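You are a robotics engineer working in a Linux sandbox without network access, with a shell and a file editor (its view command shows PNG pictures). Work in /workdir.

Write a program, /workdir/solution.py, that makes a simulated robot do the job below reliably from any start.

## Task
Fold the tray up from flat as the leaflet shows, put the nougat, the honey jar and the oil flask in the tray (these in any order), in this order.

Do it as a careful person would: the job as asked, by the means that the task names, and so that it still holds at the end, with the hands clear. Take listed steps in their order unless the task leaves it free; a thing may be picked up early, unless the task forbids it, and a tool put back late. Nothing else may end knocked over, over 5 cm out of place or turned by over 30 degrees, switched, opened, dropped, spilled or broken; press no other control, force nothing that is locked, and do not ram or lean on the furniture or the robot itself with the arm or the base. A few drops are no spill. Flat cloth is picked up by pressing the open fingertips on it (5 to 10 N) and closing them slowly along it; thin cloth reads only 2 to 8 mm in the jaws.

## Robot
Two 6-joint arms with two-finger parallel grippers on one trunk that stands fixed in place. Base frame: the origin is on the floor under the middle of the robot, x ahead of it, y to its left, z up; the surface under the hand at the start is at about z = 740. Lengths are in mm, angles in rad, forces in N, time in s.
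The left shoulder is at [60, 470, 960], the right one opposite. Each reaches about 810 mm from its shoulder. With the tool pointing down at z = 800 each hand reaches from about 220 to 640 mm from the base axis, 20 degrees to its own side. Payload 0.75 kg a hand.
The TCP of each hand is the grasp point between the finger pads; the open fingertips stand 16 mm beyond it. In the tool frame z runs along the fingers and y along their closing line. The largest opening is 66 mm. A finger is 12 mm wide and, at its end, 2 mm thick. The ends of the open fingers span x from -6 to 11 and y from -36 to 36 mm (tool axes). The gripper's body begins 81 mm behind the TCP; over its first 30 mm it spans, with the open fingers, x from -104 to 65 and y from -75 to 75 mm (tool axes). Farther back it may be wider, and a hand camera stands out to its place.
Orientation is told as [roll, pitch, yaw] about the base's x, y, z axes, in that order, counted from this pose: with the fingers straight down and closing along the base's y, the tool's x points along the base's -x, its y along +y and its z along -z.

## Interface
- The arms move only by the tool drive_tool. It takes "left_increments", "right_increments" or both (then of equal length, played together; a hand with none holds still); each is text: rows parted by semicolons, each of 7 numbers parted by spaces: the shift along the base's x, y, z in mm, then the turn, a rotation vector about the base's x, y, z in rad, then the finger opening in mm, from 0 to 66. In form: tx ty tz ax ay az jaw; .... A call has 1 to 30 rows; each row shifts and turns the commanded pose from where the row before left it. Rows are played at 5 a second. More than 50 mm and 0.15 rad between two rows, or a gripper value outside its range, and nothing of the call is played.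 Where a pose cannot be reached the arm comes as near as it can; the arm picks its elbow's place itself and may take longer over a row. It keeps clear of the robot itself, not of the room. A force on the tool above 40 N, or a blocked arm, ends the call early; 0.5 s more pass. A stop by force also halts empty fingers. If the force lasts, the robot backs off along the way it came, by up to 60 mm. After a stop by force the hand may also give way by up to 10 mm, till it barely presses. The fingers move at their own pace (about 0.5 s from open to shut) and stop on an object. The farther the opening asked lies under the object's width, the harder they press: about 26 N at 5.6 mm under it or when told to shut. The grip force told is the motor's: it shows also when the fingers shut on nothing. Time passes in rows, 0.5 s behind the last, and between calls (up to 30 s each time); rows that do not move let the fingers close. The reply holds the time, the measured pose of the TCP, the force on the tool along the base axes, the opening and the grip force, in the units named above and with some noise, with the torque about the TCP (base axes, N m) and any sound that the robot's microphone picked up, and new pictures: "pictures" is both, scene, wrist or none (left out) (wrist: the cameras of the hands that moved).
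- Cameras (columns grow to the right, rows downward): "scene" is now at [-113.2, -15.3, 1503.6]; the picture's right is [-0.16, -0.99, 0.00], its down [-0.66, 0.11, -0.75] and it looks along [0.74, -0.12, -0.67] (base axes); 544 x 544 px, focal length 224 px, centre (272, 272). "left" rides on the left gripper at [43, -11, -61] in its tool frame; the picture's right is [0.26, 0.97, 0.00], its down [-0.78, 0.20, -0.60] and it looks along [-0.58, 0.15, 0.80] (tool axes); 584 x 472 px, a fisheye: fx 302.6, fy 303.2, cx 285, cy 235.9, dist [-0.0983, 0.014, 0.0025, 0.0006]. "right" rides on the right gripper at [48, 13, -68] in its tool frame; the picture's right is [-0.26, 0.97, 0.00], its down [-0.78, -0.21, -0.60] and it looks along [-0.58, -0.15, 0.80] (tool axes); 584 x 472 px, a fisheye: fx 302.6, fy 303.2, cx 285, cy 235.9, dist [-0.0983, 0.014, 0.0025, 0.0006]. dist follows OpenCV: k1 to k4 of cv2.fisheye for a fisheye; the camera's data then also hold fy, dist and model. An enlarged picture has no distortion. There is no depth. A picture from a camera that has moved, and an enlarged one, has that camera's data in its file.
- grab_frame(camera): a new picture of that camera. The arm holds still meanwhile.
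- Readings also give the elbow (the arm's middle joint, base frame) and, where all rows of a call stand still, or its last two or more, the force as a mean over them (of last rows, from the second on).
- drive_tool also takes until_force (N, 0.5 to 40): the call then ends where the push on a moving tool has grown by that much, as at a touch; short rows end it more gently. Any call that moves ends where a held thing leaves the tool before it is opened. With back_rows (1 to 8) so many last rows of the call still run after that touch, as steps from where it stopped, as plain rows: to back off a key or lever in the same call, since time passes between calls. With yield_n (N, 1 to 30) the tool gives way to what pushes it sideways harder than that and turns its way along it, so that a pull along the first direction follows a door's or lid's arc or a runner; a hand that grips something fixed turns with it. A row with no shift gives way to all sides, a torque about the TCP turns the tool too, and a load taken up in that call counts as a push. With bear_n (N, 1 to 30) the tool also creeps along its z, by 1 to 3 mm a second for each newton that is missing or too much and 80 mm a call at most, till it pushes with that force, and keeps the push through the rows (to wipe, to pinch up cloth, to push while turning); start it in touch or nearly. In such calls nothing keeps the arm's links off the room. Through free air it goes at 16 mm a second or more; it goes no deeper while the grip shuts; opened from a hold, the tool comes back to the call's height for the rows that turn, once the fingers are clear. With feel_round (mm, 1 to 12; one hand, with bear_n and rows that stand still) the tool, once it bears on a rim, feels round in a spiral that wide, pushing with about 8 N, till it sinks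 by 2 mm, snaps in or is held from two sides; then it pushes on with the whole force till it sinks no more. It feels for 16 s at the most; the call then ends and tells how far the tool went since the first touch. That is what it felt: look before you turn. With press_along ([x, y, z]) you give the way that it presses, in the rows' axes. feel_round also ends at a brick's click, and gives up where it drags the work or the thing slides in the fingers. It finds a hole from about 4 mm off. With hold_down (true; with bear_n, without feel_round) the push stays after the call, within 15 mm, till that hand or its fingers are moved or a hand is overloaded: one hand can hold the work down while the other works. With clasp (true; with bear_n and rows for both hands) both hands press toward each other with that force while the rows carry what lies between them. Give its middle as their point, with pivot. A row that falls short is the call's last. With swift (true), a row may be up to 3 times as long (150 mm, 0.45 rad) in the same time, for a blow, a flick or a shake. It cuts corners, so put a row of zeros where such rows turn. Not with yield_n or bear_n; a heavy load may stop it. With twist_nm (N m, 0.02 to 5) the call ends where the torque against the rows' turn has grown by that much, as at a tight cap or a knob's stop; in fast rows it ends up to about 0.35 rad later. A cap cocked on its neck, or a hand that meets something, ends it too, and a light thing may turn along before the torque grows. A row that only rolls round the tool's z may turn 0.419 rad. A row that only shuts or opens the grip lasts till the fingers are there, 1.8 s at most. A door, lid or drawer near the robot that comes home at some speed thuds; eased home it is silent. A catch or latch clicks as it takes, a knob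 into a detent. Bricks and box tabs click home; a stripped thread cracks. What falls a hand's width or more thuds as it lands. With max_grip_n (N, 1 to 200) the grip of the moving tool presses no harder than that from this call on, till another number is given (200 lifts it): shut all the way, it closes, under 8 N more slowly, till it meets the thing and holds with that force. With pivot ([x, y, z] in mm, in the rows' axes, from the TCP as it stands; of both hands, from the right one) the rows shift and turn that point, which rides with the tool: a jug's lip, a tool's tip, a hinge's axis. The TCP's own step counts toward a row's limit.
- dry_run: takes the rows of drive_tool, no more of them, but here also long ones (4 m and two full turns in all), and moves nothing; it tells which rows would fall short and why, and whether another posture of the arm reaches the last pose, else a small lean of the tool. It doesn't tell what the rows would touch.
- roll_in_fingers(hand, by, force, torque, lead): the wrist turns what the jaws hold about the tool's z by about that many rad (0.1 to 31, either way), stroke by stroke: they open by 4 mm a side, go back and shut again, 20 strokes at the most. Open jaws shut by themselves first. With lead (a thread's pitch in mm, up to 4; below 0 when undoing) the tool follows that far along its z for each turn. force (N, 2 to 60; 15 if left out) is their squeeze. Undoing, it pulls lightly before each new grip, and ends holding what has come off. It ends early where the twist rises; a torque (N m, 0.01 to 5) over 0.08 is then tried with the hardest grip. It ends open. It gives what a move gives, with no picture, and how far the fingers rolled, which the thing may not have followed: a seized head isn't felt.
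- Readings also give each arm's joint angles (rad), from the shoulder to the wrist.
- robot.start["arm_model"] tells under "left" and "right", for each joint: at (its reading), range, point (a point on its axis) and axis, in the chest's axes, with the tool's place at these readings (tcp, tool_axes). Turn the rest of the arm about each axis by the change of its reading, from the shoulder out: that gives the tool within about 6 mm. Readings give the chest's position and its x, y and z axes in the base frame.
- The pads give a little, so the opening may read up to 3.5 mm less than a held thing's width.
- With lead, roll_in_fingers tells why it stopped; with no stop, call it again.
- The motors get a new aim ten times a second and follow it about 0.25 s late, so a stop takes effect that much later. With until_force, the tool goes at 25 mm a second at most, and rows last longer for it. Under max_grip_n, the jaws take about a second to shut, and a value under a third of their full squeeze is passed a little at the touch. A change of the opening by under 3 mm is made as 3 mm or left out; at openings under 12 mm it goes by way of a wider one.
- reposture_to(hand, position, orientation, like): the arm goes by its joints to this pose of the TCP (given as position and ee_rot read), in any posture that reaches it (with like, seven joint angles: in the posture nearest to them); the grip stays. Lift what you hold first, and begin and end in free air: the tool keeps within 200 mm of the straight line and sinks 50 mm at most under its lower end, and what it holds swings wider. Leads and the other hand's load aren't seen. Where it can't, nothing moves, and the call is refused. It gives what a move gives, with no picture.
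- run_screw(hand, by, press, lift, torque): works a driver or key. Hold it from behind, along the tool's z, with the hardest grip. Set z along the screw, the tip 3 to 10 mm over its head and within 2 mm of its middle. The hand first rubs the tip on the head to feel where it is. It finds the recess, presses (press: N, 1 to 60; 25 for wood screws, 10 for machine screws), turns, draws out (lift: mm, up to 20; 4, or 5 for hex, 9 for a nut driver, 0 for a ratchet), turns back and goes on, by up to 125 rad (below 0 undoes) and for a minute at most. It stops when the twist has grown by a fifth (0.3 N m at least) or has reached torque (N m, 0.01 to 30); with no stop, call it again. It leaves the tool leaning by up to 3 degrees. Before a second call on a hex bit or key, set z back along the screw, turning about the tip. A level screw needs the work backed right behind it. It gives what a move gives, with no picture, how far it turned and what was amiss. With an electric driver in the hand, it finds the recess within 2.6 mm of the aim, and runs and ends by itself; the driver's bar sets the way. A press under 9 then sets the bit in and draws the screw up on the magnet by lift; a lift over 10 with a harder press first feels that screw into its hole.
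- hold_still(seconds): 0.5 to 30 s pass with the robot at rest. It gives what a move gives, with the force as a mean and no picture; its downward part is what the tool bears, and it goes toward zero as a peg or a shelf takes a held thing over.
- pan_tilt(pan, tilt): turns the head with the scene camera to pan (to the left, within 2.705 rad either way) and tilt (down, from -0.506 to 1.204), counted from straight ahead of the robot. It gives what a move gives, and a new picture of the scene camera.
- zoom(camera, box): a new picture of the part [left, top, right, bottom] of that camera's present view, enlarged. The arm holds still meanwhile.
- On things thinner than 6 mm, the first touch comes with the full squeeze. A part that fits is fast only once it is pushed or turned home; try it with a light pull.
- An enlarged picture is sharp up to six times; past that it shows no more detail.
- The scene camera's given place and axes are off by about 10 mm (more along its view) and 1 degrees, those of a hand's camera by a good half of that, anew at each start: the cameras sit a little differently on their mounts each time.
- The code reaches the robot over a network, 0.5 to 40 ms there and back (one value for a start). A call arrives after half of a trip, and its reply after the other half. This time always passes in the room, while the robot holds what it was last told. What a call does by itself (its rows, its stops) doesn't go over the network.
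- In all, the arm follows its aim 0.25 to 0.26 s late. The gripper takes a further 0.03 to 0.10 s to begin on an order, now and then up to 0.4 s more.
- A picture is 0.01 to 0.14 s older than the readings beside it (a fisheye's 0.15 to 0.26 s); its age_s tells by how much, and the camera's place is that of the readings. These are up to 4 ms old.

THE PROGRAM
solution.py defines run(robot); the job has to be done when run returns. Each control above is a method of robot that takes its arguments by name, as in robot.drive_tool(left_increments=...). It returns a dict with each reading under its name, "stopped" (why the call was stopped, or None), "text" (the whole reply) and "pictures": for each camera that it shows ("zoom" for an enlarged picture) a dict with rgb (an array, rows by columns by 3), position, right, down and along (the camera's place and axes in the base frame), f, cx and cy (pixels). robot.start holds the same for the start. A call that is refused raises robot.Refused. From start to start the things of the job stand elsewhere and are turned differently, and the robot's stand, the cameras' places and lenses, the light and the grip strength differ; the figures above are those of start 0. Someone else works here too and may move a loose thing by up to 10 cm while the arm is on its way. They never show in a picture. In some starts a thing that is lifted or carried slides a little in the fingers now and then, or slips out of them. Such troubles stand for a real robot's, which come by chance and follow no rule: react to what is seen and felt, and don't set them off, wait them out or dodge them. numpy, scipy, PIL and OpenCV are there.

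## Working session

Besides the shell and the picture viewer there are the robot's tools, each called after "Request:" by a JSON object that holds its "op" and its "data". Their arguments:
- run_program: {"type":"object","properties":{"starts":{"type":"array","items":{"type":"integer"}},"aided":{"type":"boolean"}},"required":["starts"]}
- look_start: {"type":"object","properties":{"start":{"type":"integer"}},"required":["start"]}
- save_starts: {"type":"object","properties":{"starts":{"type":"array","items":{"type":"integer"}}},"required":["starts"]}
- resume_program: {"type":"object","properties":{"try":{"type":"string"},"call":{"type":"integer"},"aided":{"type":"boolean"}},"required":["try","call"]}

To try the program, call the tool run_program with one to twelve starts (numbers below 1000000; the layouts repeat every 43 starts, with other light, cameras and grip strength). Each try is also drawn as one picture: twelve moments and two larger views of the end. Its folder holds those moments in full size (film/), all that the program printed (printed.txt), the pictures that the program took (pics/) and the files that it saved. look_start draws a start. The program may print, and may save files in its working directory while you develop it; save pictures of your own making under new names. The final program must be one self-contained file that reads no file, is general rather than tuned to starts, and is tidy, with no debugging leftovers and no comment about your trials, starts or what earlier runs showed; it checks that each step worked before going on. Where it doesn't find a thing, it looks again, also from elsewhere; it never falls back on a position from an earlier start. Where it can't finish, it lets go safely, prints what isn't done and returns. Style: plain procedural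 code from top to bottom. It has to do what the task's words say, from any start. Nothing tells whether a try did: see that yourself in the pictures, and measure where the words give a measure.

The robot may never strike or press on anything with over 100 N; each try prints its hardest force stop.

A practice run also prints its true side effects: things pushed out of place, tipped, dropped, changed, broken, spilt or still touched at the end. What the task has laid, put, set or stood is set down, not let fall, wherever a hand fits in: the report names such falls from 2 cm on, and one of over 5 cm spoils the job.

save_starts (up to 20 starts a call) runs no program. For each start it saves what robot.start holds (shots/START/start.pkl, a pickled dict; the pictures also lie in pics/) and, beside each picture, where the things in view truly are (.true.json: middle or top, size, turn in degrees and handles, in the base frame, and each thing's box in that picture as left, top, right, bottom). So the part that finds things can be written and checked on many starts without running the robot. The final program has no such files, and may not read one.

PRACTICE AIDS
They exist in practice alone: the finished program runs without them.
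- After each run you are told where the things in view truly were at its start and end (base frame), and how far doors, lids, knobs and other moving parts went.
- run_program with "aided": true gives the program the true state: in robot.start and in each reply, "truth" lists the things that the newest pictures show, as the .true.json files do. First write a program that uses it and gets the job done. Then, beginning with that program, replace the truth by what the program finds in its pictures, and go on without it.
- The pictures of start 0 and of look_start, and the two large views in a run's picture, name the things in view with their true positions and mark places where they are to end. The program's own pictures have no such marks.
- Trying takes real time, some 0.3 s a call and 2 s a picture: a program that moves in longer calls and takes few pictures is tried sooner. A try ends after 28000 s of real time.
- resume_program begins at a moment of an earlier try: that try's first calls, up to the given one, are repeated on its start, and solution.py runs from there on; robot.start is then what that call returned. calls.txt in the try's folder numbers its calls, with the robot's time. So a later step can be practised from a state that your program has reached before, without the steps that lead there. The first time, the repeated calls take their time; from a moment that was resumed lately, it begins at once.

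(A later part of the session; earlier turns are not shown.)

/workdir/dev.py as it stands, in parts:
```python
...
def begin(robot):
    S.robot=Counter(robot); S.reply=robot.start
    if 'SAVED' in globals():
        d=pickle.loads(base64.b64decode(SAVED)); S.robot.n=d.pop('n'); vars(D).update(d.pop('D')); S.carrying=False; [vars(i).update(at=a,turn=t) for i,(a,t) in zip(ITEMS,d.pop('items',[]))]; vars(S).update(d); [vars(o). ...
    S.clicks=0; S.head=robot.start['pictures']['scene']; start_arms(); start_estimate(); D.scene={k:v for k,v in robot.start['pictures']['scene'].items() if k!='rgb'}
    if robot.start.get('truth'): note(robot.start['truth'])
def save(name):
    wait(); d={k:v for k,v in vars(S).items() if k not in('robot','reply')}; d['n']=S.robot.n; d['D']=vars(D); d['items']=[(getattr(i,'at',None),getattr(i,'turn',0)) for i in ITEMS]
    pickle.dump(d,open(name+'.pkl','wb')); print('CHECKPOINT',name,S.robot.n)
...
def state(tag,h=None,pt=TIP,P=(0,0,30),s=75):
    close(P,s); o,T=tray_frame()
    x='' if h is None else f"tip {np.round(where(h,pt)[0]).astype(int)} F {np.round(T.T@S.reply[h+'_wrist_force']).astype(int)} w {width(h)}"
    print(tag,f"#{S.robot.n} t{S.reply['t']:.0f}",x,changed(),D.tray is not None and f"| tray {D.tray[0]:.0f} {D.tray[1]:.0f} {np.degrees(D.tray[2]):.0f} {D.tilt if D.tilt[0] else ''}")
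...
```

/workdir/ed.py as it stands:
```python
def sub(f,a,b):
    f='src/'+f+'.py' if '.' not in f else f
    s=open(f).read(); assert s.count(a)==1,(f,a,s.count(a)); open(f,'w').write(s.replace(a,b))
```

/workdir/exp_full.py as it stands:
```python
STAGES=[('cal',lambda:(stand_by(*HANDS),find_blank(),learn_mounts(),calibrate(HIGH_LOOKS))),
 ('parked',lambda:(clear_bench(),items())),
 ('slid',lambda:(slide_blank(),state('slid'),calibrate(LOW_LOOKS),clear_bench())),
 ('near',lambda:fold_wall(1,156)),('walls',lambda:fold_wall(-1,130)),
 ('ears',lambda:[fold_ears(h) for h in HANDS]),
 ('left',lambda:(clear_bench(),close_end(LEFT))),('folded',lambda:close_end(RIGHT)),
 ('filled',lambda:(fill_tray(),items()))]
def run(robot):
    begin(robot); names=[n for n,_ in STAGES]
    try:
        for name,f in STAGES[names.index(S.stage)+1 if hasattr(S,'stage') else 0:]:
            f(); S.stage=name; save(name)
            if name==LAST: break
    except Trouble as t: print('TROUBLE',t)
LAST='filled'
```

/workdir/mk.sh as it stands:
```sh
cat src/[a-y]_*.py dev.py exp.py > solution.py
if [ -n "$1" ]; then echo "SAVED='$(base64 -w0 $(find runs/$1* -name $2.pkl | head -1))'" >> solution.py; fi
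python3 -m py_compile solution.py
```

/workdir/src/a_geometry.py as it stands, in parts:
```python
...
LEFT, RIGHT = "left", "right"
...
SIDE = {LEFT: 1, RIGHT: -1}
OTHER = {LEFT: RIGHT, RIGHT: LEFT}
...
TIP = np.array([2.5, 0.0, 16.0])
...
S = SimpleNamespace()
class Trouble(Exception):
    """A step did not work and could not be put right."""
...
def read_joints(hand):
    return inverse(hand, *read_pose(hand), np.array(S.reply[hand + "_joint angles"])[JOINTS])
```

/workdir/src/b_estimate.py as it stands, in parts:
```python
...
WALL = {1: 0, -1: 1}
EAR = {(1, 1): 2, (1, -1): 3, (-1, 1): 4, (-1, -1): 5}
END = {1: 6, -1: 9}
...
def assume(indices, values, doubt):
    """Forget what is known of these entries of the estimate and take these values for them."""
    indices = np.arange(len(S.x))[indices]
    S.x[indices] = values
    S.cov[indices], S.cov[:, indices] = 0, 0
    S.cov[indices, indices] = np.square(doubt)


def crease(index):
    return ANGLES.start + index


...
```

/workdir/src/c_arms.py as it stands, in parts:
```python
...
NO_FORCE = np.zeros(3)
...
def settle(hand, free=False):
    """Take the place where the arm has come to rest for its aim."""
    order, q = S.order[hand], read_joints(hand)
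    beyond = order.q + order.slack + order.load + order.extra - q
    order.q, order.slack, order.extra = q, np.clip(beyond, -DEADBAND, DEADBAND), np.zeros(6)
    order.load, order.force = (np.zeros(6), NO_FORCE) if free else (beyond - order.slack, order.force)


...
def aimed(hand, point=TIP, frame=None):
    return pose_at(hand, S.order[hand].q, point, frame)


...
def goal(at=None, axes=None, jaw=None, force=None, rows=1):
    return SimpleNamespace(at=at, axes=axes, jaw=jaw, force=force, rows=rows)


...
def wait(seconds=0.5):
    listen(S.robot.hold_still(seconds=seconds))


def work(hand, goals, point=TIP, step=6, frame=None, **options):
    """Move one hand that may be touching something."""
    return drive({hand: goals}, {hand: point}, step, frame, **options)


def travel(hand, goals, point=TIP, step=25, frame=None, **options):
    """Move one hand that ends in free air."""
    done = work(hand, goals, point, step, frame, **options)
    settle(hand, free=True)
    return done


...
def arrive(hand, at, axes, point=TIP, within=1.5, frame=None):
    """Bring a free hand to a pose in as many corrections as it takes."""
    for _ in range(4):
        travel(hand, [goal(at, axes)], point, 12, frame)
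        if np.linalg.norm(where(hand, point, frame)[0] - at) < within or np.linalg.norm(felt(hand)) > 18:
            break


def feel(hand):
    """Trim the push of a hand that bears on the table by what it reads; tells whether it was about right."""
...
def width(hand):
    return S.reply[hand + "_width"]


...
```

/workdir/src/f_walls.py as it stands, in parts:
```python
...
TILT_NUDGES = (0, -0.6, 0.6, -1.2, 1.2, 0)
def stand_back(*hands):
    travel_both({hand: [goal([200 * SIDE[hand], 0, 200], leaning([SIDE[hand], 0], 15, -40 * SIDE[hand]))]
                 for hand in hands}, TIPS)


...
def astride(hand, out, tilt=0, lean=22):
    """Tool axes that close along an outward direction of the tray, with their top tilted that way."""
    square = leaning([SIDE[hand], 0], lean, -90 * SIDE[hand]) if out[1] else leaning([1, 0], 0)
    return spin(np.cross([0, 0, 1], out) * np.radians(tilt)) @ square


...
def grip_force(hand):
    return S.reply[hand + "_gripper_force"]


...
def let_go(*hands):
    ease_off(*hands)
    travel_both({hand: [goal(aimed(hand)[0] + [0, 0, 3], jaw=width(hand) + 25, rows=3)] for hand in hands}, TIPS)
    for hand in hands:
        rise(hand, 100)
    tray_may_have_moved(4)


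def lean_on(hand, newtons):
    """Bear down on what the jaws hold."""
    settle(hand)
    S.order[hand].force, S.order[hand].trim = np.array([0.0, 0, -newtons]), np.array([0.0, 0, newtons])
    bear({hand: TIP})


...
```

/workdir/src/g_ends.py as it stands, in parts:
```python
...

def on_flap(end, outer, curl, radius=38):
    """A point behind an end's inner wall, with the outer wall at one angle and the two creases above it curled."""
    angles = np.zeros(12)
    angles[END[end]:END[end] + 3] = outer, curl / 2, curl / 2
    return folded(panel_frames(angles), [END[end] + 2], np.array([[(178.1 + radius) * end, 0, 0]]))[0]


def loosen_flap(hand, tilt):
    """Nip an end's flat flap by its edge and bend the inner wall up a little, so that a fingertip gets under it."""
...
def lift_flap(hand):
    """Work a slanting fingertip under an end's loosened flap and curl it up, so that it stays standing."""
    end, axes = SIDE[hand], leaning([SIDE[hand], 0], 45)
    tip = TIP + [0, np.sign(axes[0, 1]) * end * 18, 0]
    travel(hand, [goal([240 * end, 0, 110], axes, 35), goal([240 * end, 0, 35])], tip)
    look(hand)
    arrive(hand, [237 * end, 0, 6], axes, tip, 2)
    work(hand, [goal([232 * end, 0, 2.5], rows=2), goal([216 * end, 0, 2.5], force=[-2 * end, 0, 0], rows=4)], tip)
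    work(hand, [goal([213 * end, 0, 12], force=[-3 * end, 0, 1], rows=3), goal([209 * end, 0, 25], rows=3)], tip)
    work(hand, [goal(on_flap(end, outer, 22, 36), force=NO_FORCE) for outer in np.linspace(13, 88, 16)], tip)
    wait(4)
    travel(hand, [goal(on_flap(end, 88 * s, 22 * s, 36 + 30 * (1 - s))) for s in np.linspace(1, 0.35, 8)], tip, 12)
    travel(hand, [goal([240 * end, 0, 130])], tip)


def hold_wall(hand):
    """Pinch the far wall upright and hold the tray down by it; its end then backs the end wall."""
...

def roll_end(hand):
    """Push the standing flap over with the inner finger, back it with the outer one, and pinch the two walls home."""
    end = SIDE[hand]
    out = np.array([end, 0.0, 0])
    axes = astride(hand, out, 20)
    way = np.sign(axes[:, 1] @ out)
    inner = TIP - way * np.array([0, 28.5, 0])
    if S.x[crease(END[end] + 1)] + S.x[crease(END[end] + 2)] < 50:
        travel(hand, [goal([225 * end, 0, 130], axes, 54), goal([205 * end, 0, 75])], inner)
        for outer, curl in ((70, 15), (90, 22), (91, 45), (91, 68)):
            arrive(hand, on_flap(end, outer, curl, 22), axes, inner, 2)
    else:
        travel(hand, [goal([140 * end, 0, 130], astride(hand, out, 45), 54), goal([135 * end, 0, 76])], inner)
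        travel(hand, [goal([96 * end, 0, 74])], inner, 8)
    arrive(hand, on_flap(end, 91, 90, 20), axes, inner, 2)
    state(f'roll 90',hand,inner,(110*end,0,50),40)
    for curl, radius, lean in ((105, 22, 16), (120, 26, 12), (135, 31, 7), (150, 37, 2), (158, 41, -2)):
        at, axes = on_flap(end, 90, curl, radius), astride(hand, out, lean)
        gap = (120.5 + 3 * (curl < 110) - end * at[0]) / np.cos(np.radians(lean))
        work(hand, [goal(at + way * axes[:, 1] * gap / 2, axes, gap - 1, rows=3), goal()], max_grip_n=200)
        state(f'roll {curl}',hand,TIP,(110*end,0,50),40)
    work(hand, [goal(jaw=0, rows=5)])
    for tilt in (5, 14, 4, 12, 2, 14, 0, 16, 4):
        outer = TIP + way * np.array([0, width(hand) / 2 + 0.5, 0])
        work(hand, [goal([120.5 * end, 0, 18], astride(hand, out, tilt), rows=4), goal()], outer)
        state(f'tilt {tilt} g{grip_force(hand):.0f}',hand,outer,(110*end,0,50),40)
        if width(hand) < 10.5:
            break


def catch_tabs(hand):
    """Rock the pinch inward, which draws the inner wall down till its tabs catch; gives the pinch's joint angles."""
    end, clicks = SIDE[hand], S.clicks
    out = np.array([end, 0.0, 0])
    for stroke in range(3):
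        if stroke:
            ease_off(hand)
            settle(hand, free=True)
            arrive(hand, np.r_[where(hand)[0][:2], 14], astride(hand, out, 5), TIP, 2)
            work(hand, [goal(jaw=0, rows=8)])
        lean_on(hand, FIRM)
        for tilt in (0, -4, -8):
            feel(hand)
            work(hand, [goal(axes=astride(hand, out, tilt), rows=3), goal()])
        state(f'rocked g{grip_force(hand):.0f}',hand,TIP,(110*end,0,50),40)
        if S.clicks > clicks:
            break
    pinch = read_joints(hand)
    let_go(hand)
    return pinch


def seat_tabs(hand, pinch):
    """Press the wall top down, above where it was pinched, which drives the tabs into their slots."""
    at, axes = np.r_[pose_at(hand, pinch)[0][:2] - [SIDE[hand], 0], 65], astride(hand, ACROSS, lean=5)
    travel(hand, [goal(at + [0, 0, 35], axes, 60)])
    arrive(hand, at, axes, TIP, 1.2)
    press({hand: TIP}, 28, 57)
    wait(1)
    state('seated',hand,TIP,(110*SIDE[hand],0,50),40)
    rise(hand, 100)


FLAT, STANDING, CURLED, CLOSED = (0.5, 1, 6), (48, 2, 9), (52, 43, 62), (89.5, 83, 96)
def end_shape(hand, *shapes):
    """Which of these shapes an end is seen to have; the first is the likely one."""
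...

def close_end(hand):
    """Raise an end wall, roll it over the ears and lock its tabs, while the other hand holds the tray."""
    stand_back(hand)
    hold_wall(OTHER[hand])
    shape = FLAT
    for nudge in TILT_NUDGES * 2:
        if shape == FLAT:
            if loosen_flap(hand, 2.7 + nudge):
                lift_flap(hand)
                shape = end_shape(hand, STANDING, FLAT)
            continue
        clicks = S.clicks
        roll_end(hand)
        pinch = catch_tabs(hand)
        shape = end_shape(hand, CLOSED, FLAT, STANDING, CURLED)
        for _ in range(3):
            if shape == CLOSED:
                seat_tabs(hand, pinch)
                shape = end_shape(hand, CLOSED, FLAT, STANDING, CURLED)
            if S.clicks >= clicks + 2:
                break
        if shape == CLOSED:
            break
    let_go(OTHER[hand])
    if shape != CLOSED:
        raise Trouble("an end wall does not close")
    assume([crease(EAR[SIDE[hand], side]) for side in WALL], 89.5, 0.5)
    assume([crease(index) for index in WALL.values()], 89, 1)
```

View /workdir/tmp/m.png

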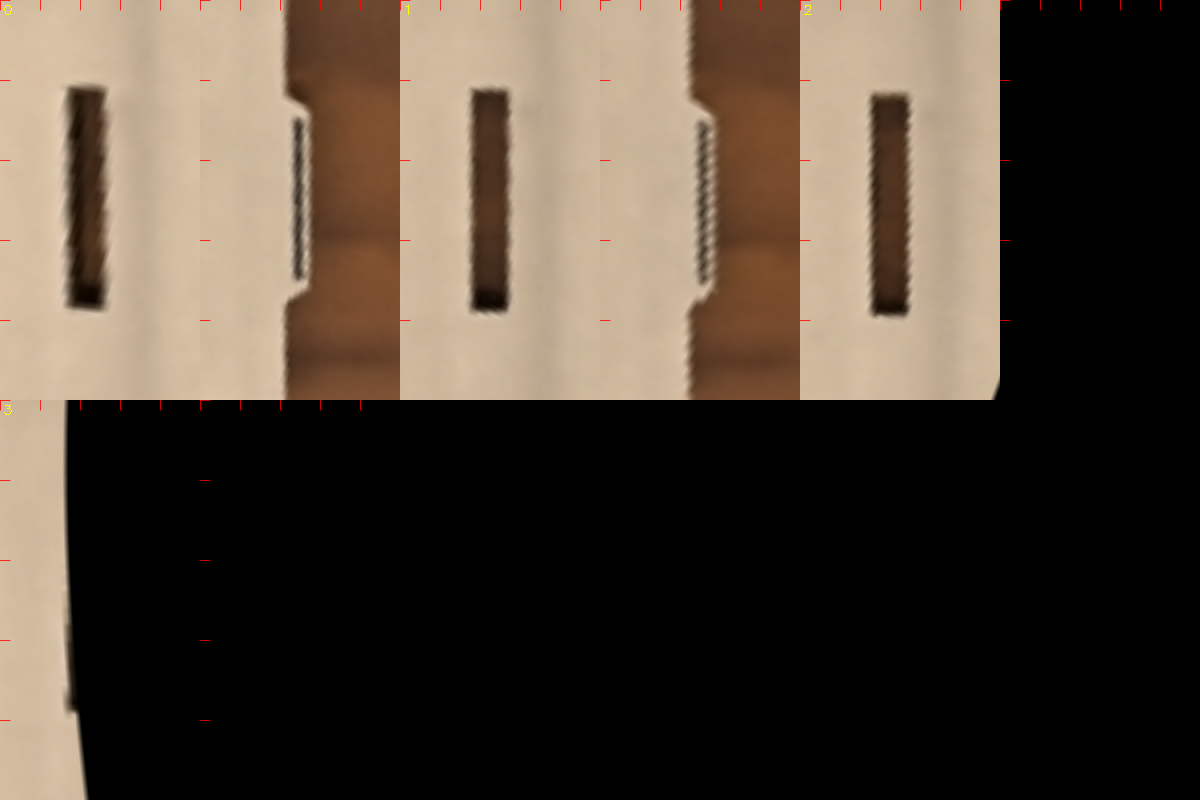

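```bash
cd /workdir; cp src/g_ends.py old/g_ends_062.py; python3 - <<'E'
from ed import sub
s=open('src/g_ends.py').read()
a=s.index("    work(hand, [goal(jaw=0, rows=5)])\n    for tilt in (5, 14")
b=s.index("def catch_tabs")
s=s[:a].rstrip('\n')+"\n\n\n"+s[b:]
s=s.replace("        state(f'roll {curl}',hand,TIP,(110*end,0,50),40)\n","    state(f'roll {curl}',hand,TIP,(110*end,0,50),40)\n")
open('src/g_ends.py','w').write(s)
E
cat > exp.py <<'E'
def run(robot):
    begin(robot); hand=LEFT; end=1; out=np.array([1.,0,0])
    st=lambda t:state(t+' g%.1f'%grip_force(hand),hand,TIP,(110*end,0,50),40)
    roll_end(hand)
    for g in (5,7,10,14):
        work(hand,[goal([115*end,0,24],astride(hand,out,0),jaw=0,rows=8)],max_grip_n=g)
        for _ in range(10):
            b=width(hand); wait(1)
            if b-width(hand)<.3: break
        st(f'pinch {g}')
        if S.clicks: break
        settle(hand,free=True)
        travel(hand,[goal(aimed(hand)[0]+[0,0,-10],rows=6)]); st('down')
        if S.clicks: break
    wait(2); st('end')
    let_go(hand); st('free')
E
sh mk.sh 062_start3 flap
```

```text
(no output)
```

Request:
{"op": "resume_program", "data": {"try": "runs/062_start3", "call": 495, "aided": true}}

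```text
start 3: the program ran to its end; ended at 715 s after 49 calls; force stops 0; side effects: wg tray front is still touched; picture: runs/063_start3/film.png
truly, at the start (base frame, mm): tray middle [253.0, -65.0, 741.0], turned 77.0 degrees; nougat middle [493.0, 203.0, 756.0], turned -52.0 degrees; tray inside top [249.0, -64.0, 743.0], turned 77.0 degrees; honey jar middle [410.0, 292.0, 772.0], turned -95.0 degrees; oil flask middle [276.0, -322.0, 803.0], turned 158.0 degrees; tray left front ear middle [310.0, -227.0, 741.0], turned to 0.0 degrees (shut 90.0, open 0.0); tray right inner wall middle [298.0, 134.0, 741.0], turned to 0.0 degrees (shut 90.0, open 0.0); tray right wall top middle [292.0, 105.0, 741.0], turned to 0.0 degrees (shut 90.0, open 0.0); tray right outer wall middle [285.0, 76.0, 741.0], turned to 0.0 degrees (shut 90.0, open 0.0); tray right front ear middle [374.0, 55.0, 741.0], turned to 0.0 degrees (shut 90.0, open 0.0); tray front wall middle [343.0, -86.0, 741.0], turned to 0.0 degrees (shut 90.0, open 0.0); tray left outer wall middle [220.0, -207.0, 741.0], turned to 0.0 degrees (shut 90.0, open 0.0); tray right back ear middle [195.0, 96.0, 741.0], turned to 0.0 degrees (shut 90.0, open 0.0); tray left wall top middle [214.0, -236.0, 741.0], turned to 0.0 degrees (shut 90.0, open 0.0); tray left inner wall middle [207.0, -264.0, 741.0], turned to 0.0 degrees (shut 90.0, open 0.0); tray back wall middle [162.0, -45.0, 741.0], turned to 0.0 degrees (shut 90.0, open 0.0)
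truly, at the end (base frame, mm): tray middle [377.0, 1.0, 742.0], turned 90.0 degrees; nougat middle [566.0, 495.0, 756.0], turned -3.0 degrees; tray inside top [373.0, 1.0, 743.0], turned 90.0 degrees; honey jar middle [406.0, 494.0, 772.0], turned -66.0 degrees; oil flask middle [336.0, -490.0, 803.0], turned 127.0 degrees; tray right inner wall middle [377.0, 128.0, 804.0], turned to 37.6 degrees (shut 90.0, open 0.0); tray front wall middle [443.0, 1.0, 768.0], turned to 91.4 degrees (shut 90.0, open 0.0); tray right wall top middle [377.0, 151.0, 787.0], turned to 57.4 degrees (shut 90.0, open 0.0); tray right outer wall middle [377.0, 136.0, 763.0], turned to 52.0 degrees (shut 90.0, open 0.0); tray left front ear middle [414.0, -117.0, 766.0], turned to 84.6 degrees (shut 90.0, open 0.0); tray right front ear middle [414.0, 117.0, 766.0], turned to 88.4 degrees (shut 90.0, open 0.0); tray right back ear middle [338.0, 117.0, 770.0], turned to 87.8 degrees (shut 90.0, open 0.0); tray left outer wall middle [377.0, -144.0, 742.0], turned to 1.0 degrees (shut 90.0, open 0.0); tray left back ear middle [338.0, -115.0, 770.0], turned to 88.2 degrees (shut 90.0, open 0.0); tray back wall middle [308.0, 1.0, 768.0], turned to 83.9 degrees (shut 90.0, open 0.0); tray left wall top middle [377.0, -174.0, 742.0], turned to -0.0 degrees (shut 90.0, open 0.0)
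truly, parts that move: tray left front ear turns from 90 (shut) to 0 (open) degrees: 0 at the start, 0 to 84.7 on the way, 84.6 at the end; tray right inner wall turns from 90 (shut) to 0 (open) degrees: 0 at the start, 0 to 66.9 on the way, 37.6 at the end; tray right wall top turns from 90 (shut) to 0 (open) degrees: 0 at the start, 0 to 98.5 on the way, 57.4 at the end; tray right outer wall turns from 90 (shut) to 0 (open) degrees: 0 at the start, -0.1 to 91.3 on the way, 52 at the end; tray right front ear turns from 90 (shut) to 0 (open) degrees: 0 at the start, 0 to 109.7 on the way, 88.4 at the end; tray front wall turns from 90 (shut) to 0 (open) degrees: 0 at the start, 0 to 91.8 on the way, 91.4 at the end; tray left outer wall turns from 90 (shut) to 0 (open) degrees: 0 at the start, 0 to 1.2 on the way, 1 at the end; tray right back ear turns from 90 (shut) to 0 (open) degrees: 0 at the start, 0 to 106.6 on the way, 87.8 at the end
roll 90 #508 t676 tip [92  0 61] F [ 0 -1  5] w 54.4 LN=90 LF=90 Lo=89 Lt=62 Li=23 | tray 381 -5 92 
  # 512 row 4 (left hand): the held thing left the tool; the commanded pose is now
roll 158 #516 t685 tip [107   0  21] F [7 6 6] w 24.8 N=86 Lt=98 Li=57 | tray 381 -5 92 
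pinch 5 g4.8 #519 t689 tip [109   3  23] F [-8 -5 -1] w 20.4 Lt=98 Li=62 Ro=1 | tray 381 -5 92 
down g5.9 #521 t691 tip [109   2  22] F [ 0  2 12] w 21.0  | tray 381 -5 92 
pinch 7 g6.1 #524 t694 tip [109   2  21] F [-5  1  2] w 21.0  | tray 381 -5 92 
down g9.0 #526 t696 tip [108   2  18] F [-2  3 20] w 22.0  | tray 381 -5 91 
pinch 10 g10.6 #529 t700 tip [112   3  18] F [-11  -4   0] w 21.8  | tray 379 -2 91 
down g10.6 #531 t701 tip [112   3  18] F [ 0  6 25] w 22.0 Li=63 | tray 379 -2 91 
pinch 14 g13.2 #534 t705 tip [111   3  18] F [-8  1  3] w 21.8 Lt=96 Li=64 | tray 379 -2 91 
down g12.7 #536 t707 tip [111   2  18] F [ 1  8 28] w 21.8  | tray 379 -2 91 
end g13.2 #538 t709 tip [111   2  17] F [-1  6 28] w 21.8  | tray 379 -2 91 
free g0.0 #544 t715 tip [137  -4  86] F [ 1  1 -4] w 52.4 N=84 LN=88 LF=88 Lo=52 Lt=57 Li=38 | tray 377 1 90
```

```bash
cd /workdir; python3 - <<'E'
from ed import sub
sub('g_ends','''def on_flap(end, outer, curl, radius=38):
    """A point behind an end's inner wall, with the outer wall at one angle and the two creases above it curled."""
    angles = np.zeros(12)
    angles[END[end]:END[end] + 3] = outer, curl / 2, curl / 2
''','''def on_flap(end, outer, top, inner, radius):
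    """A point behind an end's inner wall, this far from its crease, with the end's three creases at these angles."""
    angles = np.zeros(12)
    angles[END[end]:END[end] + 3] = outer, top, inner
''')
sub('g_ends','on_flap(end, outer, 22, 36)','on_flap(end, outer, 11, 11, 36)')
sub('g_ends','on_flap(end, 88 * s, 22 * s, 36 + 30 * (1 - s))','on_flap(end, 88 * s, 11 * s, 11 * s, 36 + 30 * (1 - s))')
s=open('src/g_ends.py').read()
a=s.index("        for outer, curl in ((70, 15)")
b=s.index("def catch_tabs")
s=s[:a]+'''        for pose in ((70, 7, 8, 18), (90, 12, 10, 15), (91, 38, 12, 13), (91, 62, 15, 11)):
            arrive(hand, on_flap(end, *pose), axes, inner, 2)
    else:
        travel(hand, [goal([140 * end, 0, 130], astride(hand, out, 45), 54), goal([135 * end, 0, 76])], inner)
        travel(hand, [goal([96 * end, 0, 74])], inner, 8)
    arrive(hand, on_flap(end, 91, 80, 15, 10), axes, inner, 2)
    state(f'roll 90',hand,inner,(110*end,0,50),40)
    work(hand, [goal(on_flap(end, 91, 102, 15, 10), force=[0, 0, -10], rows=4), goal(rows=2)], inner)
    state(f'iron',hand,inner,(110*end,0,50),40)
    for top, bend, radius, lean in ((100, 20, 20, 16), (98, 32, 27, 10), (96, 44, 34, 4), (94, 58, 40, -3)):
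        at, axes = on_flap(end, 90, top, bend, radius), astride(hand, out, lean)
        gap = (120.5 + 3 * (radius < 25) - end * at[0]) / np.cos(np.radians(lean))
        work(hand, [goal(at + way * axes[:, 1] * gap / 2, axes, gap - 1, NO_FORCE, 3), goal()], max_grip_n=200)
        state(f'roll {top+bend}',hand,TIP,(110*end,0,50),40)


'''+s[b:]
open('src/g_ends.py','w').write(s)
E
cat > exp.py <<'E'
def run(robot):
    begin(robot); hand=LEFT; end=1; out=np.array([1.,0,0])
    st=lambda t:state(t+' g%.1f'%grip_force(hand),hand,TIP,(110*end,0,50),40)
    roll_end(hand)
    way=np.sign(astride(hand,out)[:,1]@out)
    work(hand,[goal(jaw=0,rows=6)],max_grip_n=12); st('pinch')
    for tilt in (2,7,12,17,10,3,-3,-8):
        outer = TIP + way * np.array([0, width(hand) / 2 + 0.5, 0])
        work(hand, [goal([120.5 * end, 0, 20], astride(hand, out, tilt), rows=4), goal(rows=3)], outer)
        st(f'tilt {tilt}')
        if S.clicks: break
    let_go(hand); st('free')
E
sh mk.sh 062_start3 flap
```

```text
(no output)
```

Request:
{"op": "resume_program", "data": {"try": "runs/062_start3", "call": 495, "aided": true}}

```text
start 3: the program ran to its end; ended at 706 s after 44 calls; force stops 0; side effects: wg tray front is still touched; picture: runs/064_start3/film.png
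truly, at the start (base frame, mm): tray middle [253.0, -65.0, 741.0], turned 77.0 degrees; nougat middle [493.0, 203.0, 756.0], turned -52.0 degrees; tray inside top [249.0, -64.0, 743.0], turned 77.0 degrees; honey jar middle [410.0, 292.0, 772.0], turned -95.0 degrees; oil flask middle [276.0, -322.0, 803.0], turned 158.0 degrees; tray left front ear middle [310.0, -227.0, 741.0], turned to 0.0 degrees (shut 90.0, open 0.0); tray right inner wall middle [298.0, 134.0, 741.0], turned to 0.0 degrees (shut 90.0, open 0.0); tray right wall top middle [292.0, 105.0, 741.0], turned to 0.0 degrees (shut 90.0, open 0.0); tray right outer wall middle [285.0, 76.0, 741.0], turned to 0.0 degrees (shut 90.0, open 0.0); tray right front ear middle [374.0, 55.0, 741.0], turned to 0.0 degrees (shut 90.0, open 0.0); tray front wall middle [343.0, -86.0, 741.0], turned to 0.0 degrees (shut 90.0, open 0.0); tray left outer wall middle [220.0, -207.0, 741.0], turned to 0.0 degrees (shut 90.0, open 0.0); tray right back ear middle [195.0, 96.0, 741.0], turned to 0.0 degrees (shut 90.0, open 0.0); tray left wall top middle [214.0, -236.0, 741.0], turned to 0.0 degrees (shut 90.0, open 0.0); tray left inner wall middle [207.0, -264.0, 741.0], turned to 0.0 degrees (shut 90.0, open 0.0); tray back wall middle [162.0, -45.0, 741.0], turned to 0.0 degrees (shut 90.0, open 0.0)
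truly, at the end (base frame, mm): tray middle [377.0, -2.0, 742.0], turned 92.0 degrees; nougat middle [566.0, 495.0, 756.0], turned -3.0 degrees; tray inside top [373.0, -2.0, 743.0], turned 92.0 degrees; honey jar middle [406.0, 494.0, 772.0], turned -66.0 degrees; oil flask middle [336.0, -490.0, 803.0], turned 127.0 degrees; tray front wall middle [443.0, 0.0, 768.0], turned to 90.9 degrees (shut 90.0, open 0.0); tray right inner wall middle [373.0, 124.0, 803.0], turned to 40.3 degrees (shut 90.0, open 0.0); tray right wall top middle [372.0, 148.0, 787.0], turned to 56.5 degrees (shut 90.0, open 0.0); tray left front ear middle [417.0, -119.0, 766.0], turned to 84.6 degrees (shut 90.0, open 0.0); tray right front ear middle [410.0, 115.0, 766.0], turned to 88.0 degrees (shut 90.0, open 0.0); tray right back ear middle [333.0, 113.0, 770.0], turned to 86.9 degrees (shut 90.0, open 0.0); tray right outer wall middle [373.0, 133.0, 763.0], turned to 52.0 degrees (shut 90.0, open 0.0); tray left outer wall middle [381.0, -147.0, 742.0], turned to 0.8 degrees (shut 90.0, open 0.0); tray left back ear middle [340.0, -119.0, 770.0], turned to 88.2 degrees (shut 90.0, open 0.0); tray back wall middle [307.0, -4.0, 768.0], turned to 83.9 degrees (shut 90.0, open 0.0); tray left wall top middle [382.0, -177.0, 742.0], turned to -0.0 degrees (shut 90.0, open 0.0)
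truly, parts that move: tray left front ear turns from 90 (shut) to 0 (open) degrees: 0 at the start, 0 to 84.7 on the way, 84.6 at the end; tray right inner wall turns from 90 (shut) to 0 (open) degrees: 0 at the start, 0 to 72.4 on the way, 40.3 at the end; tray right wall top turns from 90 (shut) to 0 (open) degrees: 0 at the start, 0 to 98.8 on the way, 56.5 at the end; tray right outer wall turns from 90 (shut) to 0 (open) degrees: 0 at the start, 0 to 90.6 on the way, 52 at the end; tray right front ear turns from 90 (shut) to 0 (open) degrees: 0 at the start, 0 to 93 on the way, 88 at the end; tray front wall turns from 90 (shut) to 0 (open) degrees: 0 at the start, 0 to 91.4 on the way, 90.9 at the end; tray left outer wall turns from 90 (shut) to 0 (open) degrees: 0 at the start, 0 to 0.9 on the way, 0.8 at the end; tray right back ear turns from 90 (shut) to 0 (open) degrees: 0 at the start, 0 to 91.9 on the way, 86.9 at the end
roll 90 #506 t674 tip [101  -1  56] F [4 3 7] w 54.4 LN=90 LF=90 Lo=86 Lt=79 Li=21 | tray 381 -5 92 
iron #508 t676 tip [102  -1  46] F [-5 -7  9] w 55.6 N=86 Lo=88 Lt=98 Li=36 | tray 381 -5 92 
roll 120 #510 t678 tip [111   5  36] F [2 2 3] w 31.6 N=85 Lo=87 Lt=88 Li=42 | tray 377 -1 92 
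roll 130 #512 t680 tip [108   3  30] F [6 5 4] w 29.6 LN=91 Lo=90 Lt=92 Li=46 | tray 377 -1 92 
roll 140 #514 t681 tip [108   2  25] F [7 5 6] w 29.6 N=86 Lt=95 Li=49 | tray 377 -2 92 
roll 152 #516 t682 tip [110   0  18] F [8 4 5] w 26.4 Lt=99 Li=57 | tray 377 -2 92 
pinch g10.2 #518 t684 tip [111   1  17] F [8 5 6] w 24.4 LN=90 Lt=98 Li=60 | tray 377 -2 92 
tilt 2 g11.2 #520 t687 tip [112   1  17] F [-3 -5  2] w 22.0 Lo=89 Lt=97 Li=63 | tray 377 -2 92 
tilt 7 g10.5 #522 t689 tip [112   1  18] F [-5 -5  1] w 21.2 Li=64 | tray 377 -2 92 
tilt 12 g9.8 #524 t691 tip [112   1  19] F [-4 -5  1] w 20.6 Lt=95 Li=65 | tray 377 -2 92 
tilt 17 g10.6 #526 t693 tip [113   1  19] F [-5 -6 -2] w 20.4 Lt=95 Li=66 | tray 377 -2 92 
tilt 10 g10.3 #528 t695 tip [112   1  19] F [5 5 6] w 20.4  | tray 377 -2 92 
tilt 3 g10.7 #530 t697 tip [112   1  19] F [8 5 8] w 20.6 Ro=1 | tray 377 -2 92 
tilt -3 g13.6 #532 t699 tip [112   1  18] F [8 6 7] w 21.8 Lt=94 Li=68 | tray 377 -2 92 
tilt -8 g11.9 #534 t701 tip [112   1  18] F [ 9  7 10] w 23.6 LN=92 LF=92 Lo=91 Lt=89 Li=72 | tray 377 -2 92 
free g0.0 #539 t706 tip [111   6  96] F [-1 -1 -3] w 51.4 N=84 LN=87 LF=88 Lo=52 Lt=56 Li=40 | tray 377 -2 92
```

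```bash
cd /workdir; python3 - <<'E'
from ed import sub
sub('g_ends',"force=[0, 0, -10], rows=4), goal(rows=2)], inner)","force=[0, 0, -3], rows=4), goal(rows=2)], inner)")
sub('g_ends',"        state(f'roll {top+bend}'","    state(f'roll {top+bend}'")
E
cat > exp.py <<'E'
def run(robot):
    begin(robot); hand=LEFT; end=1; out=np.array([1.,0,0])
    st=lambda t:state(t+' g%.1f'%grip_force(hand),hand,TIP,(110*end,0,50),40)
    roll_end(hand)
    way=np.sign(astride(hand,out)[:,1]@out)
    work(hand,[goal(jaw=0,rows=6)],max_grip_n=200); st('pinch')
    work(hand,[goal([115,0,20],astride(hand,out,2),rows=4),goal(rows=3)]); st('centre')
    for g in (14,9,6,4,2):
        work(hand,[goal(aimed(hand)[0]+[0,0,-.3],jaw=0,rows=8)],max_grip_n=g); st(f'grip {g}')
        if S.clicks: break
    work(hand,[goal(jaw=14,rows=8)],max_grip_n=200); st('open')
    let_go(hand); st('free')
E
sh mk.sh 062_start3 flap
```

```text
(no output)
```

Request:
{"op": "resume_program", "data": {"try": "runs/062_start3", "call": 495, "aided": true}}

```text
start 3: the program ran to its end; ended at 709 s after 45 calls; force stops 0; side effects: wg tray front is still touched; picture: runs/065_start3/film.png
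truly, at the start (base frame, mm): tray middle [253.0, -65.0, 741.0], turned 77.0 degrees; nougat middle [493.0, 203.0, 756.0], turned -52.0 degrees; tray inside top [249.0, -64.0, 743.0], turned 77.0 degrees; honey jar middle [410.0, 292.0, 772.0], turned -95.0 degrees; oil flask middle [276.0, -322.0, 803.0], turned 158.0 degrees; tray left front ear middle [310.0, -227.0, 741.0], turned to 0.0 degrees (shut 90.0, open 0.0); tray right inner wall middle [298.0, 134.0, 741.0], turned to 0.0 degrees (shut 90.0, open 0.0); tray right wall top middle [292.0, 105.0, 741.0], turned to 0.0 degrees (shut 90.0, open 0.0); tray right outer wall middle [285.0, 76.0, 741.0], turned to 0.0 degrees (shut 90.0, open 0.0); tray right front ear middle [374.0, 55.0, 741.0], turned to 0.0 degrees (shut 90.0, open 0.0); tray front wall middle [343.0, -86.0, 741.0], turned to 0.0 degrees (shut 90.0, open 0.0); tray left outer wall middle [220.0, -207.0, 741.0], turned to 0.0 degrees (shut 90.0, open 0.0); tray right back ear middle [195.0, 96.0, 741.0], turned to 0.0 degrees (shut 90.0, open 0.0); tray left wall top middle [214.0, -236.0, 741.0], turned to 0.0 degrees (shut 90.0, open 0.0); tray left inner wall middle [207.0, -264.0, 741.0], turned to 0.0 degrees (shut 90.0, open 0.0); tray back wall middle [162.0, -45.0, 741.0], turned to 0.0 degrees (shut 90.0, open 0.0)
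truly, at the end (base frame, mm): tray middle [381.0, -7.0, 741.0], turned 91.0 degrees; nougat middle [566.0, 495.0, 756.0], turned -3.0 degrees; tray inside top [377.0, -7.0, 743.0], turned 91.0 degrees; honey jar middle [406.0, 494.0, 772.0], turned -66.0 degrees; oil flask middle [336.0, -490.0, 803.0], turned 127.0 degrees; tray front wall middle [447.0, -6.0, 768.0], turned to 91.4 degrees (shut 90.0, open 0.0); tray right wall top middle [379.0, 109.0, 795.0], turned to 75.0 degrees (shut 90.0, open 0.0); tray left front ear middle [419.0, -124.0, 766.0], turned to 84.6 degrees (shut 90.0, open 0.0); tray right inner wall middle [379.0, 105.0, 770.0], turned to 104.0 degrees (shut 90.0, open 0.0); tray right outer wall middle [379.0, 112.0, 768.0], turned to 89.7 degrees (shut 90.0, open 0.0); tray right back ear middle [340.0, 108.0, 770.0], turned to 89.6 degrees (shut 90.0, open 0.0); tray right front ear middle [416.0, 109.0, 766.0], turned to 89.6 degrees (shut 90.0, open 0.0); tray left outer wall middle [383.0, -152.0, 742.0], turned to 1.0 degrees (shut 90.0, open 0.0); tray left back ear middle [343.0, -123.0, 770.0], turned to 88.2 degrees (shut 90.0, open 0.0); tray back wall middle [312.0, -8.0, 768.0], turned to 84.1 degrees (shut 90.0, open 0.0); tray left wall top middle [383.0, -181.0, 742.0], turned to -0.0 degrees (shut 90.0, open 0.0)
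truly, parts that move: tray left front ear turns from 90 (shut) to 0 (open) degrees: 0 at the start, 0 to 84.7 on the way, 84.6 at the end; tray right inner wall turns from 90 (shut) to 0 (open) degrees: 0 at the start, 0 to 111.4 on the way, 104 at the end; tray right wall top turns from 90 (shut) to 0 (open) degrees: 0 at the start, 0 to 98.4 on the way, 75 at the end; tray right outer wall turns from 90 (shut) to 0 (open) degrees: 0 at the start, 0 to 90.6 on the way, 89.7 at the end; tray right front ear turns from 90 (shut) to 0 (open) degrees: 0 at the start, 0 to 91 on the way, 89.6 at the end; tray front wall turns from 90 (shut) to 0 (open) degrees: 0 at the start, 0 to 91.5 on the way, 91.4 at the end; tray left outer wall turns from 90 (shut) to 0 (open) degrees: 0 at the start, 0 to 1 on the way, 1 at the end; tray right back ear turns from 90 (shut) to 0 (open) degrees: 0 at the start, 0 to 91.4 on the way, 89.6 at the end
roll 90 #510 t677 tip [102   0  55] F [ 0 -2  9] w 54.8 N=83 LN=90 LF=90 Lo=86 Lt=81 Li=21 | tray 381 -5 92 
iron #512 t679 tip [97  4 47] F [-1 -2  7] w 54.6 N=86 Lo=88 Lt=98 Li=23 | tray 381 -5 92 
  # 516 row 4 (left hand): the held thing left the tool; the commanded pose is now
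roll 152 #519 t687 tip [106   7  14] F [-6 -4 -4] w 28.0 Lo=89 Li=58 | tray 381 -5 91 
pinch g21.9 #521 t689 tip [113   2  15] F [-1 -2  0] w 8.6 N=85 Lo=90 Lt=70 Li=110 Ro=1 | tray 383 -7 91 
centre g22.2 #523 t691 tip [112   4  15] F [-11  -8  -1] w 8.4 Lt=69 Li=111 | tray 382 -7 91 
grip 14 g13.3 #525 t693 tip [112   5  16] F [-5 -2  1] w 8.6  | tray 381 -7 91 
grip 9 g8.8 #527 t695 tip [112   5  16] F [-4 -1  0] w 8.8  | tray 381 -7 91 
grip 6 g6.7 #529 t697 tip [113   5  16] F [-3  0  1] w 9.0  | tray 381 -7 91 
grip 4 g5.2 #531 t699 tip [113   5  15] F [-1  2  1] w 9.2  | tray 381 -7 91 
grip 2 g2.5 #533 t702 tip [113   5  15] F [-3  0  1] w 9.4 Lt=71 Li=109 | tray 381 -7 91 
open g0.8 #535 t704 tip [115   3  15] F [1 3 0] w 14.8 Lt=72 Li=107 | tray 381 -7 91 
free g0.1 #540 t709 tip [117   2 100] F [ 0  0 -4] w 43.8 Lt=75 Li=104 | tray 381 -7 91
```

```bash
cd /workdir; python3 - <<'E'
from ed import sub
s=open('src/g_ends.py').read()
a=s.index("def roll_end")
b=s.index("def seat_tabs")
s=s[:a]+'''def roll_end(hand):
    """Push the standing flap over with the inner finger, close to the wall top so that this takes a full set,
    then stroke the inner wall down while the outer finger backs the outer wall."""
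    end = SIDE[hand]
    out = np.array([end, 0.0, 0])
    axes = astride(hand, out, 20)
    way = np.sign(axes[:, 1] @ out)
    inner = TIP - way * np.array([0, 28.5, 0])
    if S.x[crease(END[end] + 1)] + S.x[crease(END[end] + 2)] < 50:
        travel(hand, [goal([225 * end, 0, 130], axes, 54), goal([205 * end, 0, 75])], inner)
        for pose in ((70, 7, 8, 18), (90, 12, 10, 15), (91, 38, 12, 13), (91, 62, 15, 11)):
            arrive(hand, on_flap(end, *pose), axes, inner, 2)
    else:
        travel(hand, [goal([140 * end, 0, 130], astride(hand, out, 45), 54), goal([135 * end, 0, 76])], inner)
        travel(hand, [goal([96 * end, 0, 74])], inner, 8)
    arrive(hand, on_flap(end, 91, 80, 15, 10), axes, inner, 2)
    work(hand, [goal(on_flap(end, 91, 102, 15, 10), force=[0, 0, -4], rows=4), goal(rows=2)], inner)
    state(f'iron',hand,inner,(110*end,0,50),40)
    for top, bend, radius, lean in ((100, 20, 20, 16), (98, 32, 27, 10), (96, 44, 33, 4), (94, 58, 38, -3)):
        at, axes = on_flap(end, 90, top, bend, radius), astride(hand, out, lean)
        gap = (120.5 + 3 * (radius < 25) - end * at[0]) / np.cos(np.radians(lean))
        work(hand, [goal(at + way * axes[:, 1] * gap / 2, axes, gap - 1, NO_FORCE, 3), goal()], max_grip_n=200)
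    state(f'roll {top+bend}',hand,TIP,(110*end,0,50),40)


def catch_tabs(hand):
    """Pinch the two walls together and rock the pinch, which draws the tabs over the base and into their slots.

    The grip is let off by degrees, so that the tabs have time to drop. Gives the pinch's joint angles.
    """
    end = SIDE[hand]
    out = np.array([end, 0.0, 0])
    way = np.sign(astride(hand, out)[:, 1] @ out)
    work(hand, [goal(jaw=0, rows=6)])
    for tilt in (5, -8, 12, -8, 14, -8, 16, -8, 5):
        outer = TIP + way * np.array([0, width(hand) / 2 + 0.5, 0])
        work(hand, [goal([120.5 * end, 0, 19], astride(hand, out, tilt), rows=4), goal()], outer)
        state(f'tilt {tilt} g{grip_force(hand):.0f}',hand,outer,(110*end,0,50),40)
        if width(hand) < 10.5 and tilt > 0:
            break
    lean_on(hand, 15)
    for tilt in (0, -4, -8):
        feel(hand)
        work(hand, [goal(axes=astride(hand, out, tilt), rows=3), goal()])
    state(f'rocked g{grip_force(hand):.0f}',hand,TIP,(110*end,0,50),40)
    settle(hand)
    work(hand, [goal(axes=astride(hand, out, -3), force=[0, 0, -2], rows=3)])
    pinch = read_joints(hand)
    for newtons in (8, 4, 2):
        work(hand, [goal(aimed(hand)[0] - [0, 0, 0.5], rows=8)], max_grip_n=newtons)
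    state(f'eased g{grip_force(hand):.0f}',hand,TIP,(110*end,0,50),40)
    work(hand, [goal(jaw=14, rows=4)], max_grip_n=200)
    let_go(hand)
    return pinch


'''+s[b:]
a=s.index("def close_end")
s=s[:a]+'''def stand_flap(hand):
    for nudge in TILT_NUDGES * 2:
        if loosen_flap(hand, 2.7 + nudge):
            lift_flap(hand)
            if end_shape(hand, STANDING, FLAT) == STANDING:
                return True
    return False


def lock_flap(hand):
    for _ in range(5):
        clicks = S.clicks
        roll_end(hand)
        pinch = catch_tabs(hand)
        for presses in range(4):
            if end_shape(hand, CLOSED, STANDING, CURLED) != CLOSED:
                break
            if presses == 3 or presses and S.clicks >= clicks + 2:
                return True
            seat_tabs(hand, pinch)
    return False


def close_end(hand):
    """Raise an end wall, roll it over the ears and lock its tabs, while the other hand holds the tray."""
    stand_back(hand)
    hold_wall(OTHER[hand])
    closed = stand_flap(hand) and lock_flap(hand)
    let_go(OTHER[hand])
    if not closed:
        raise Trouble("an end wall does not close")
    assume([crease(EAR[SIDE[hand], side]) for side in WALL], 89.5, 0.5)
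    assume([crease(index) for index in WALL.values()], 89, 1)
'''
open('src/g_ends.py','w').write(s)
E
cp exp_full.py exp.py; cat >> exp.py <<'E'
_run=run
def run(robot):
    begin(robot); print(lock_flap(LEFT)); let_go(RIGHT)
    assume([crease(EAR[1, side]) for side in WALL], 89.5, 0.5); assume([crease(index) for index in WALL.values()], 89, 1)
    S.stage='left'; save('left')
    try:
        for name,f in STAGES[-2:]:
            f(); S.stage=name; save(name)
    except Trouble as t: print('TROUBLE',t)
E
sh mk.sh 062_start3 flap
```

```text
(no output)
```

Request:
{"op": "resume_program", "data": {"try": "runs/062_start3", "call": 495, "aided": true}}

```text
start 3: the program ran to its end; ended at 1049 s after 302 calls; force stops 0; side effects: none; picture: runs/066_start3/film.png
truly, at the start (base frame, mm): tray middle [253.0, -65.0, 741.0], turned 77.0 degrees; nougat middle [493.0, 203.0, 756.0], turned -52.0 degrees; tray inside top [249.0, -64.0, 743.0], turned 77.0 degrees; honey jar middle [410.0, 292.0, 772.0], turned -95.0 degrees; oil flask middle [276.0, -322.0, 803.0], turned 158.0 degrees; tray left front ear middle [310.0, -227.0, 741.0], turned to 0.0 degrees (shut 90.0, open 0.0); tray right inner wall middle [298.0, 134.0, 741.0], turned to 0.0 degrees (shut 90.0, open 0.0); tray right wall top middle [292.0, 105.0, 741.0], turned to 0.0 degrees (shut 90.0, open 0.0); tray right outer wall middle [285.0, 76.0, 741.0], turned to 0.0 degrees (shut 90.0, open 0.0); tray right front ear middle [374.0, 55.0, 741.0], turned to 0.0 degrees (shut 90.0, open 0.0); tray front wall middle [343.0, -86.0, 741.0], turned to 0.0 degrees (shut 90.0, open 0.0); tray left outer wall middle [220.0, -207.0, 741.0], turned to 0.0 degrees (shut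 90.0, open 0.0); tray right back ear middle [195.0, 96.0, 741.0], turned to 0.0 degrees (shut 90.0, open 0.0); tray left wall top middle [214.0, -236.0, 741.0], turned to 0.0 degrees (shut 90.0, open 0.0); tray left inner wall middle [207.0, -264.0, 741.0], turned to 0.0 degrees (shut 90.0, open 0.0); tray back wall middle [162.0, -45.0, 741.0], turned to 0.0 degrees (shut 90.0, open 0.0)
truly, at the end (base frame, mm): tray middle [376.0, -1.0, 741.0], turned 91.0 degrees; nougat middle [375.0, 64.0, 759.0], turned -90.0 degrees; tray inside top [372.0, -1.0, 743.0], turned 91.0 degrees; honey jar middle [378.0, -11.0, 775.0], turned -155.0 degrees; oil flask middle [379.0, -72.0, 806.0], turned -143.0 degrees; tray left wall top middle [379.0, -116.0, 795.0], turned to 85.5 degrees (shut 90.0, open 0.0); tray right wall top middle [373.0, 115.0, 795.0], turned to 85.9 degrees (shut 90.0, open 0.0); tray right back ear middle [336.0, 114.0, 767.0], turned to 89.6 degrees (shut 90.0, open 0.0); tray left outer wall middle [379.0, -119.0, 768.0], turned to 89.5 degrees (shut 90.0, open 0.0); tray right outer wall middle [373.0, 118.0, 768.0], turned to 89.5 degrees (shut 90.0, open 0.0); tray left inner wall middle [379.0, -112.0, 769.0], turned to 93.7 degrees (shut 90.0, open 0.0); tray right inner wall middle [374.0, 111.0, 769.0], turned to 93.3 degrees (shut 90.0, open 0.0)
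truly, parts that move: tray left front ear turns from 90 (shut) to 0 (open) degrees: 0 at the start, 0 to 90.1 on the way, 89.6 at the end; tray right inner wall turns from 90 (shut) to 0 (open) degrees: 0 at the start, 0 to 109 on the way, 93.3 at the end; tray right wall top turns from 90 (shut) to 0 (open) degrees: 0 at the start, 0 to 99.3 on the way, 85.9 at the end; tray right outer wall turns from 90 (shut) to 0 (open) degrees: 0 at the start, 0 to 90.6 on the way, 89.5 at the end; tray right front ear turns from 90 (shut) to 0 (open) degrees: 0 at the start, 0 to 91.6 on the way, 89.6 at the end; tray front wall turns from 90 (shut) to 0 (open) degrees: 0 at the start, 0 to 91.5 on the way, 90.9 at the end; tray left outer wall turns from 90 (shut) to 0 (open) degrees: 0 at the start, -0.1 to 90.5 on the way, 89.5 at the end; tray right back ear turns from 90 (shut) to 0 (open) degrees: 0 at the start, 0 to 92.4 on the way, 89.6 at the end
7 -7  1] w 12.2 Lt=70 Li=109 | tray 380 -5 91 
  # 527 heard: click, click
tilt -8 g22 #528 t697 tip [121  -1  22] F [8 7 6] w 9.6 Lt=81 Li=99 | tray 380 -5 91 
tilt 14 g21 #530 t699 tip [118   0  19] F [-9 -8  1] w 13.6 N=87 Lo=90 Lt=80 | tray 379 -4 91 
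tilt -8 g22 #532 t701 tip [124   1  20] F [12 10  6] w 9.6 Lo=90 Lt=81 | tray 378 -4 91 
tilt 16 g22 #534 t703 tip [118   1  17] F [-10 -10   0] w 15.2 Lo=90 Lt=80 | tray 377 -3 91 
tilt -8 g22 #536 t705 tip [126   0  18] F [11  9  3] w 9.6 Lo=90 Lt=81 | tray 377 -3 91 
tilt 5 g22 #538 t707 tip [122   1  15] F [-8 -7  0] w 9.0 Lo=90 | tray 377 -3 91 
rocked g23 #546 t714 tip [118   0  15] F [ 7  6 18] w 9.6 Lo=90 Lt=82 Li=98 | tray 377 -3 91 
eased g3 #551 t721 tip [117   1  13] F [-1  0  6] w 9.6 Lo=90 | tray 377 -3 91 
shape [89. 83. 96.] : #560 t730  N=88 Li=97 | tray 377 -3 91 
seated #571 t743 tip [117   0  56] F [-5 -5 31] w 59.6 Lt=86 Li=93 | tray 377 -3 91 
shape [88. 83. 96.] : #576 t750   | tray 377 -3 91 
True
CHECKPOINT left 581
held #601 t782 tip [ 40 -67  29] F [-5 -5 19] w 2.0  | tray 377 -2 91 
loose #624 t815  Ro=-0 Ri=3 | tray 377 -1 91 
shape [48.  1.  8.] : #639 t845  RF=88 Ro=48 Rt=1 Ri=5 | tray 377 -1 91 
iron #650 t856 tip [-101   -1   51] F [ 1 -2 15] w 55.2 RN=89 RF=89 Ro=86 Rt=93 Ri=20 | tray 377 -1 91 
roll 152 #655 t862 tip [-107    4   18] F [-4  4  4] w 28.2 Ro=89 Rt=98 Ri=57 | tray 375 -2 91 
tilt 5 g22 #658 t866 tip [-118    3   17] F [ 9 -7  2] w 8.8 Ro=90 Rt=70 Ri=110 | tray 376 -1 91 
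  # 663 heard: click, click
rocked g22 #665 t872 tip [-114    3   16] F [-8  7 16] w 9.8 Rt=80 Ri=100 | tray 376 -1 91 
eased g3 #670 t880 tip [-114    6   11] F [ 4 -3  5] w 9.8  | tray 376 -1 91 
shape [90. 83. 96.] : #679 t889  N=89 Ri=99 | tray 376 -1 91 
seated #691 t902 tip [-113    4   56] F [ 4 -3 26] w 60.0 Rt=86 Ri=94 | tray 376 -1 91 
shape [93. 83. 96.] : #696 t909   | tray 376 -1 91 
CHECKPOINT folded 701
took g3.4 #720 t940 tip [ 490 -205   10] F [ 0 -1  0] w 46.4  | tray 376 -1 91 
set True #729 t954 tip [64  1 11] F [6 5 4] w 46.4  | tray 376 -1 91 
took g22.4 #747 t979 tip [496 -44  31] F [0 0 0] w 51.2  | tray 376 -1 91 
set True #759 t997 tip [-10   0  32] F [8 6 3] w 51.2  | tray 376 -1 91 
took g22.0 #780 t1024 tip [-486   56   57] F [0 1 5] w 37.8  | tray 376 -1 91 
set True #790 t1039 tip [-69  -1  64] F [-7  7 18] w 37.8  | tray 376 -1 91 
ITEMS ('nou', [375.0, 64.0, 759.0], 0) ('hon', [378.0, -11.0, 775.0], 0) ('oil', [379.0, -72.0, 806.0], 0)
CHECKPOINT filled 797
```

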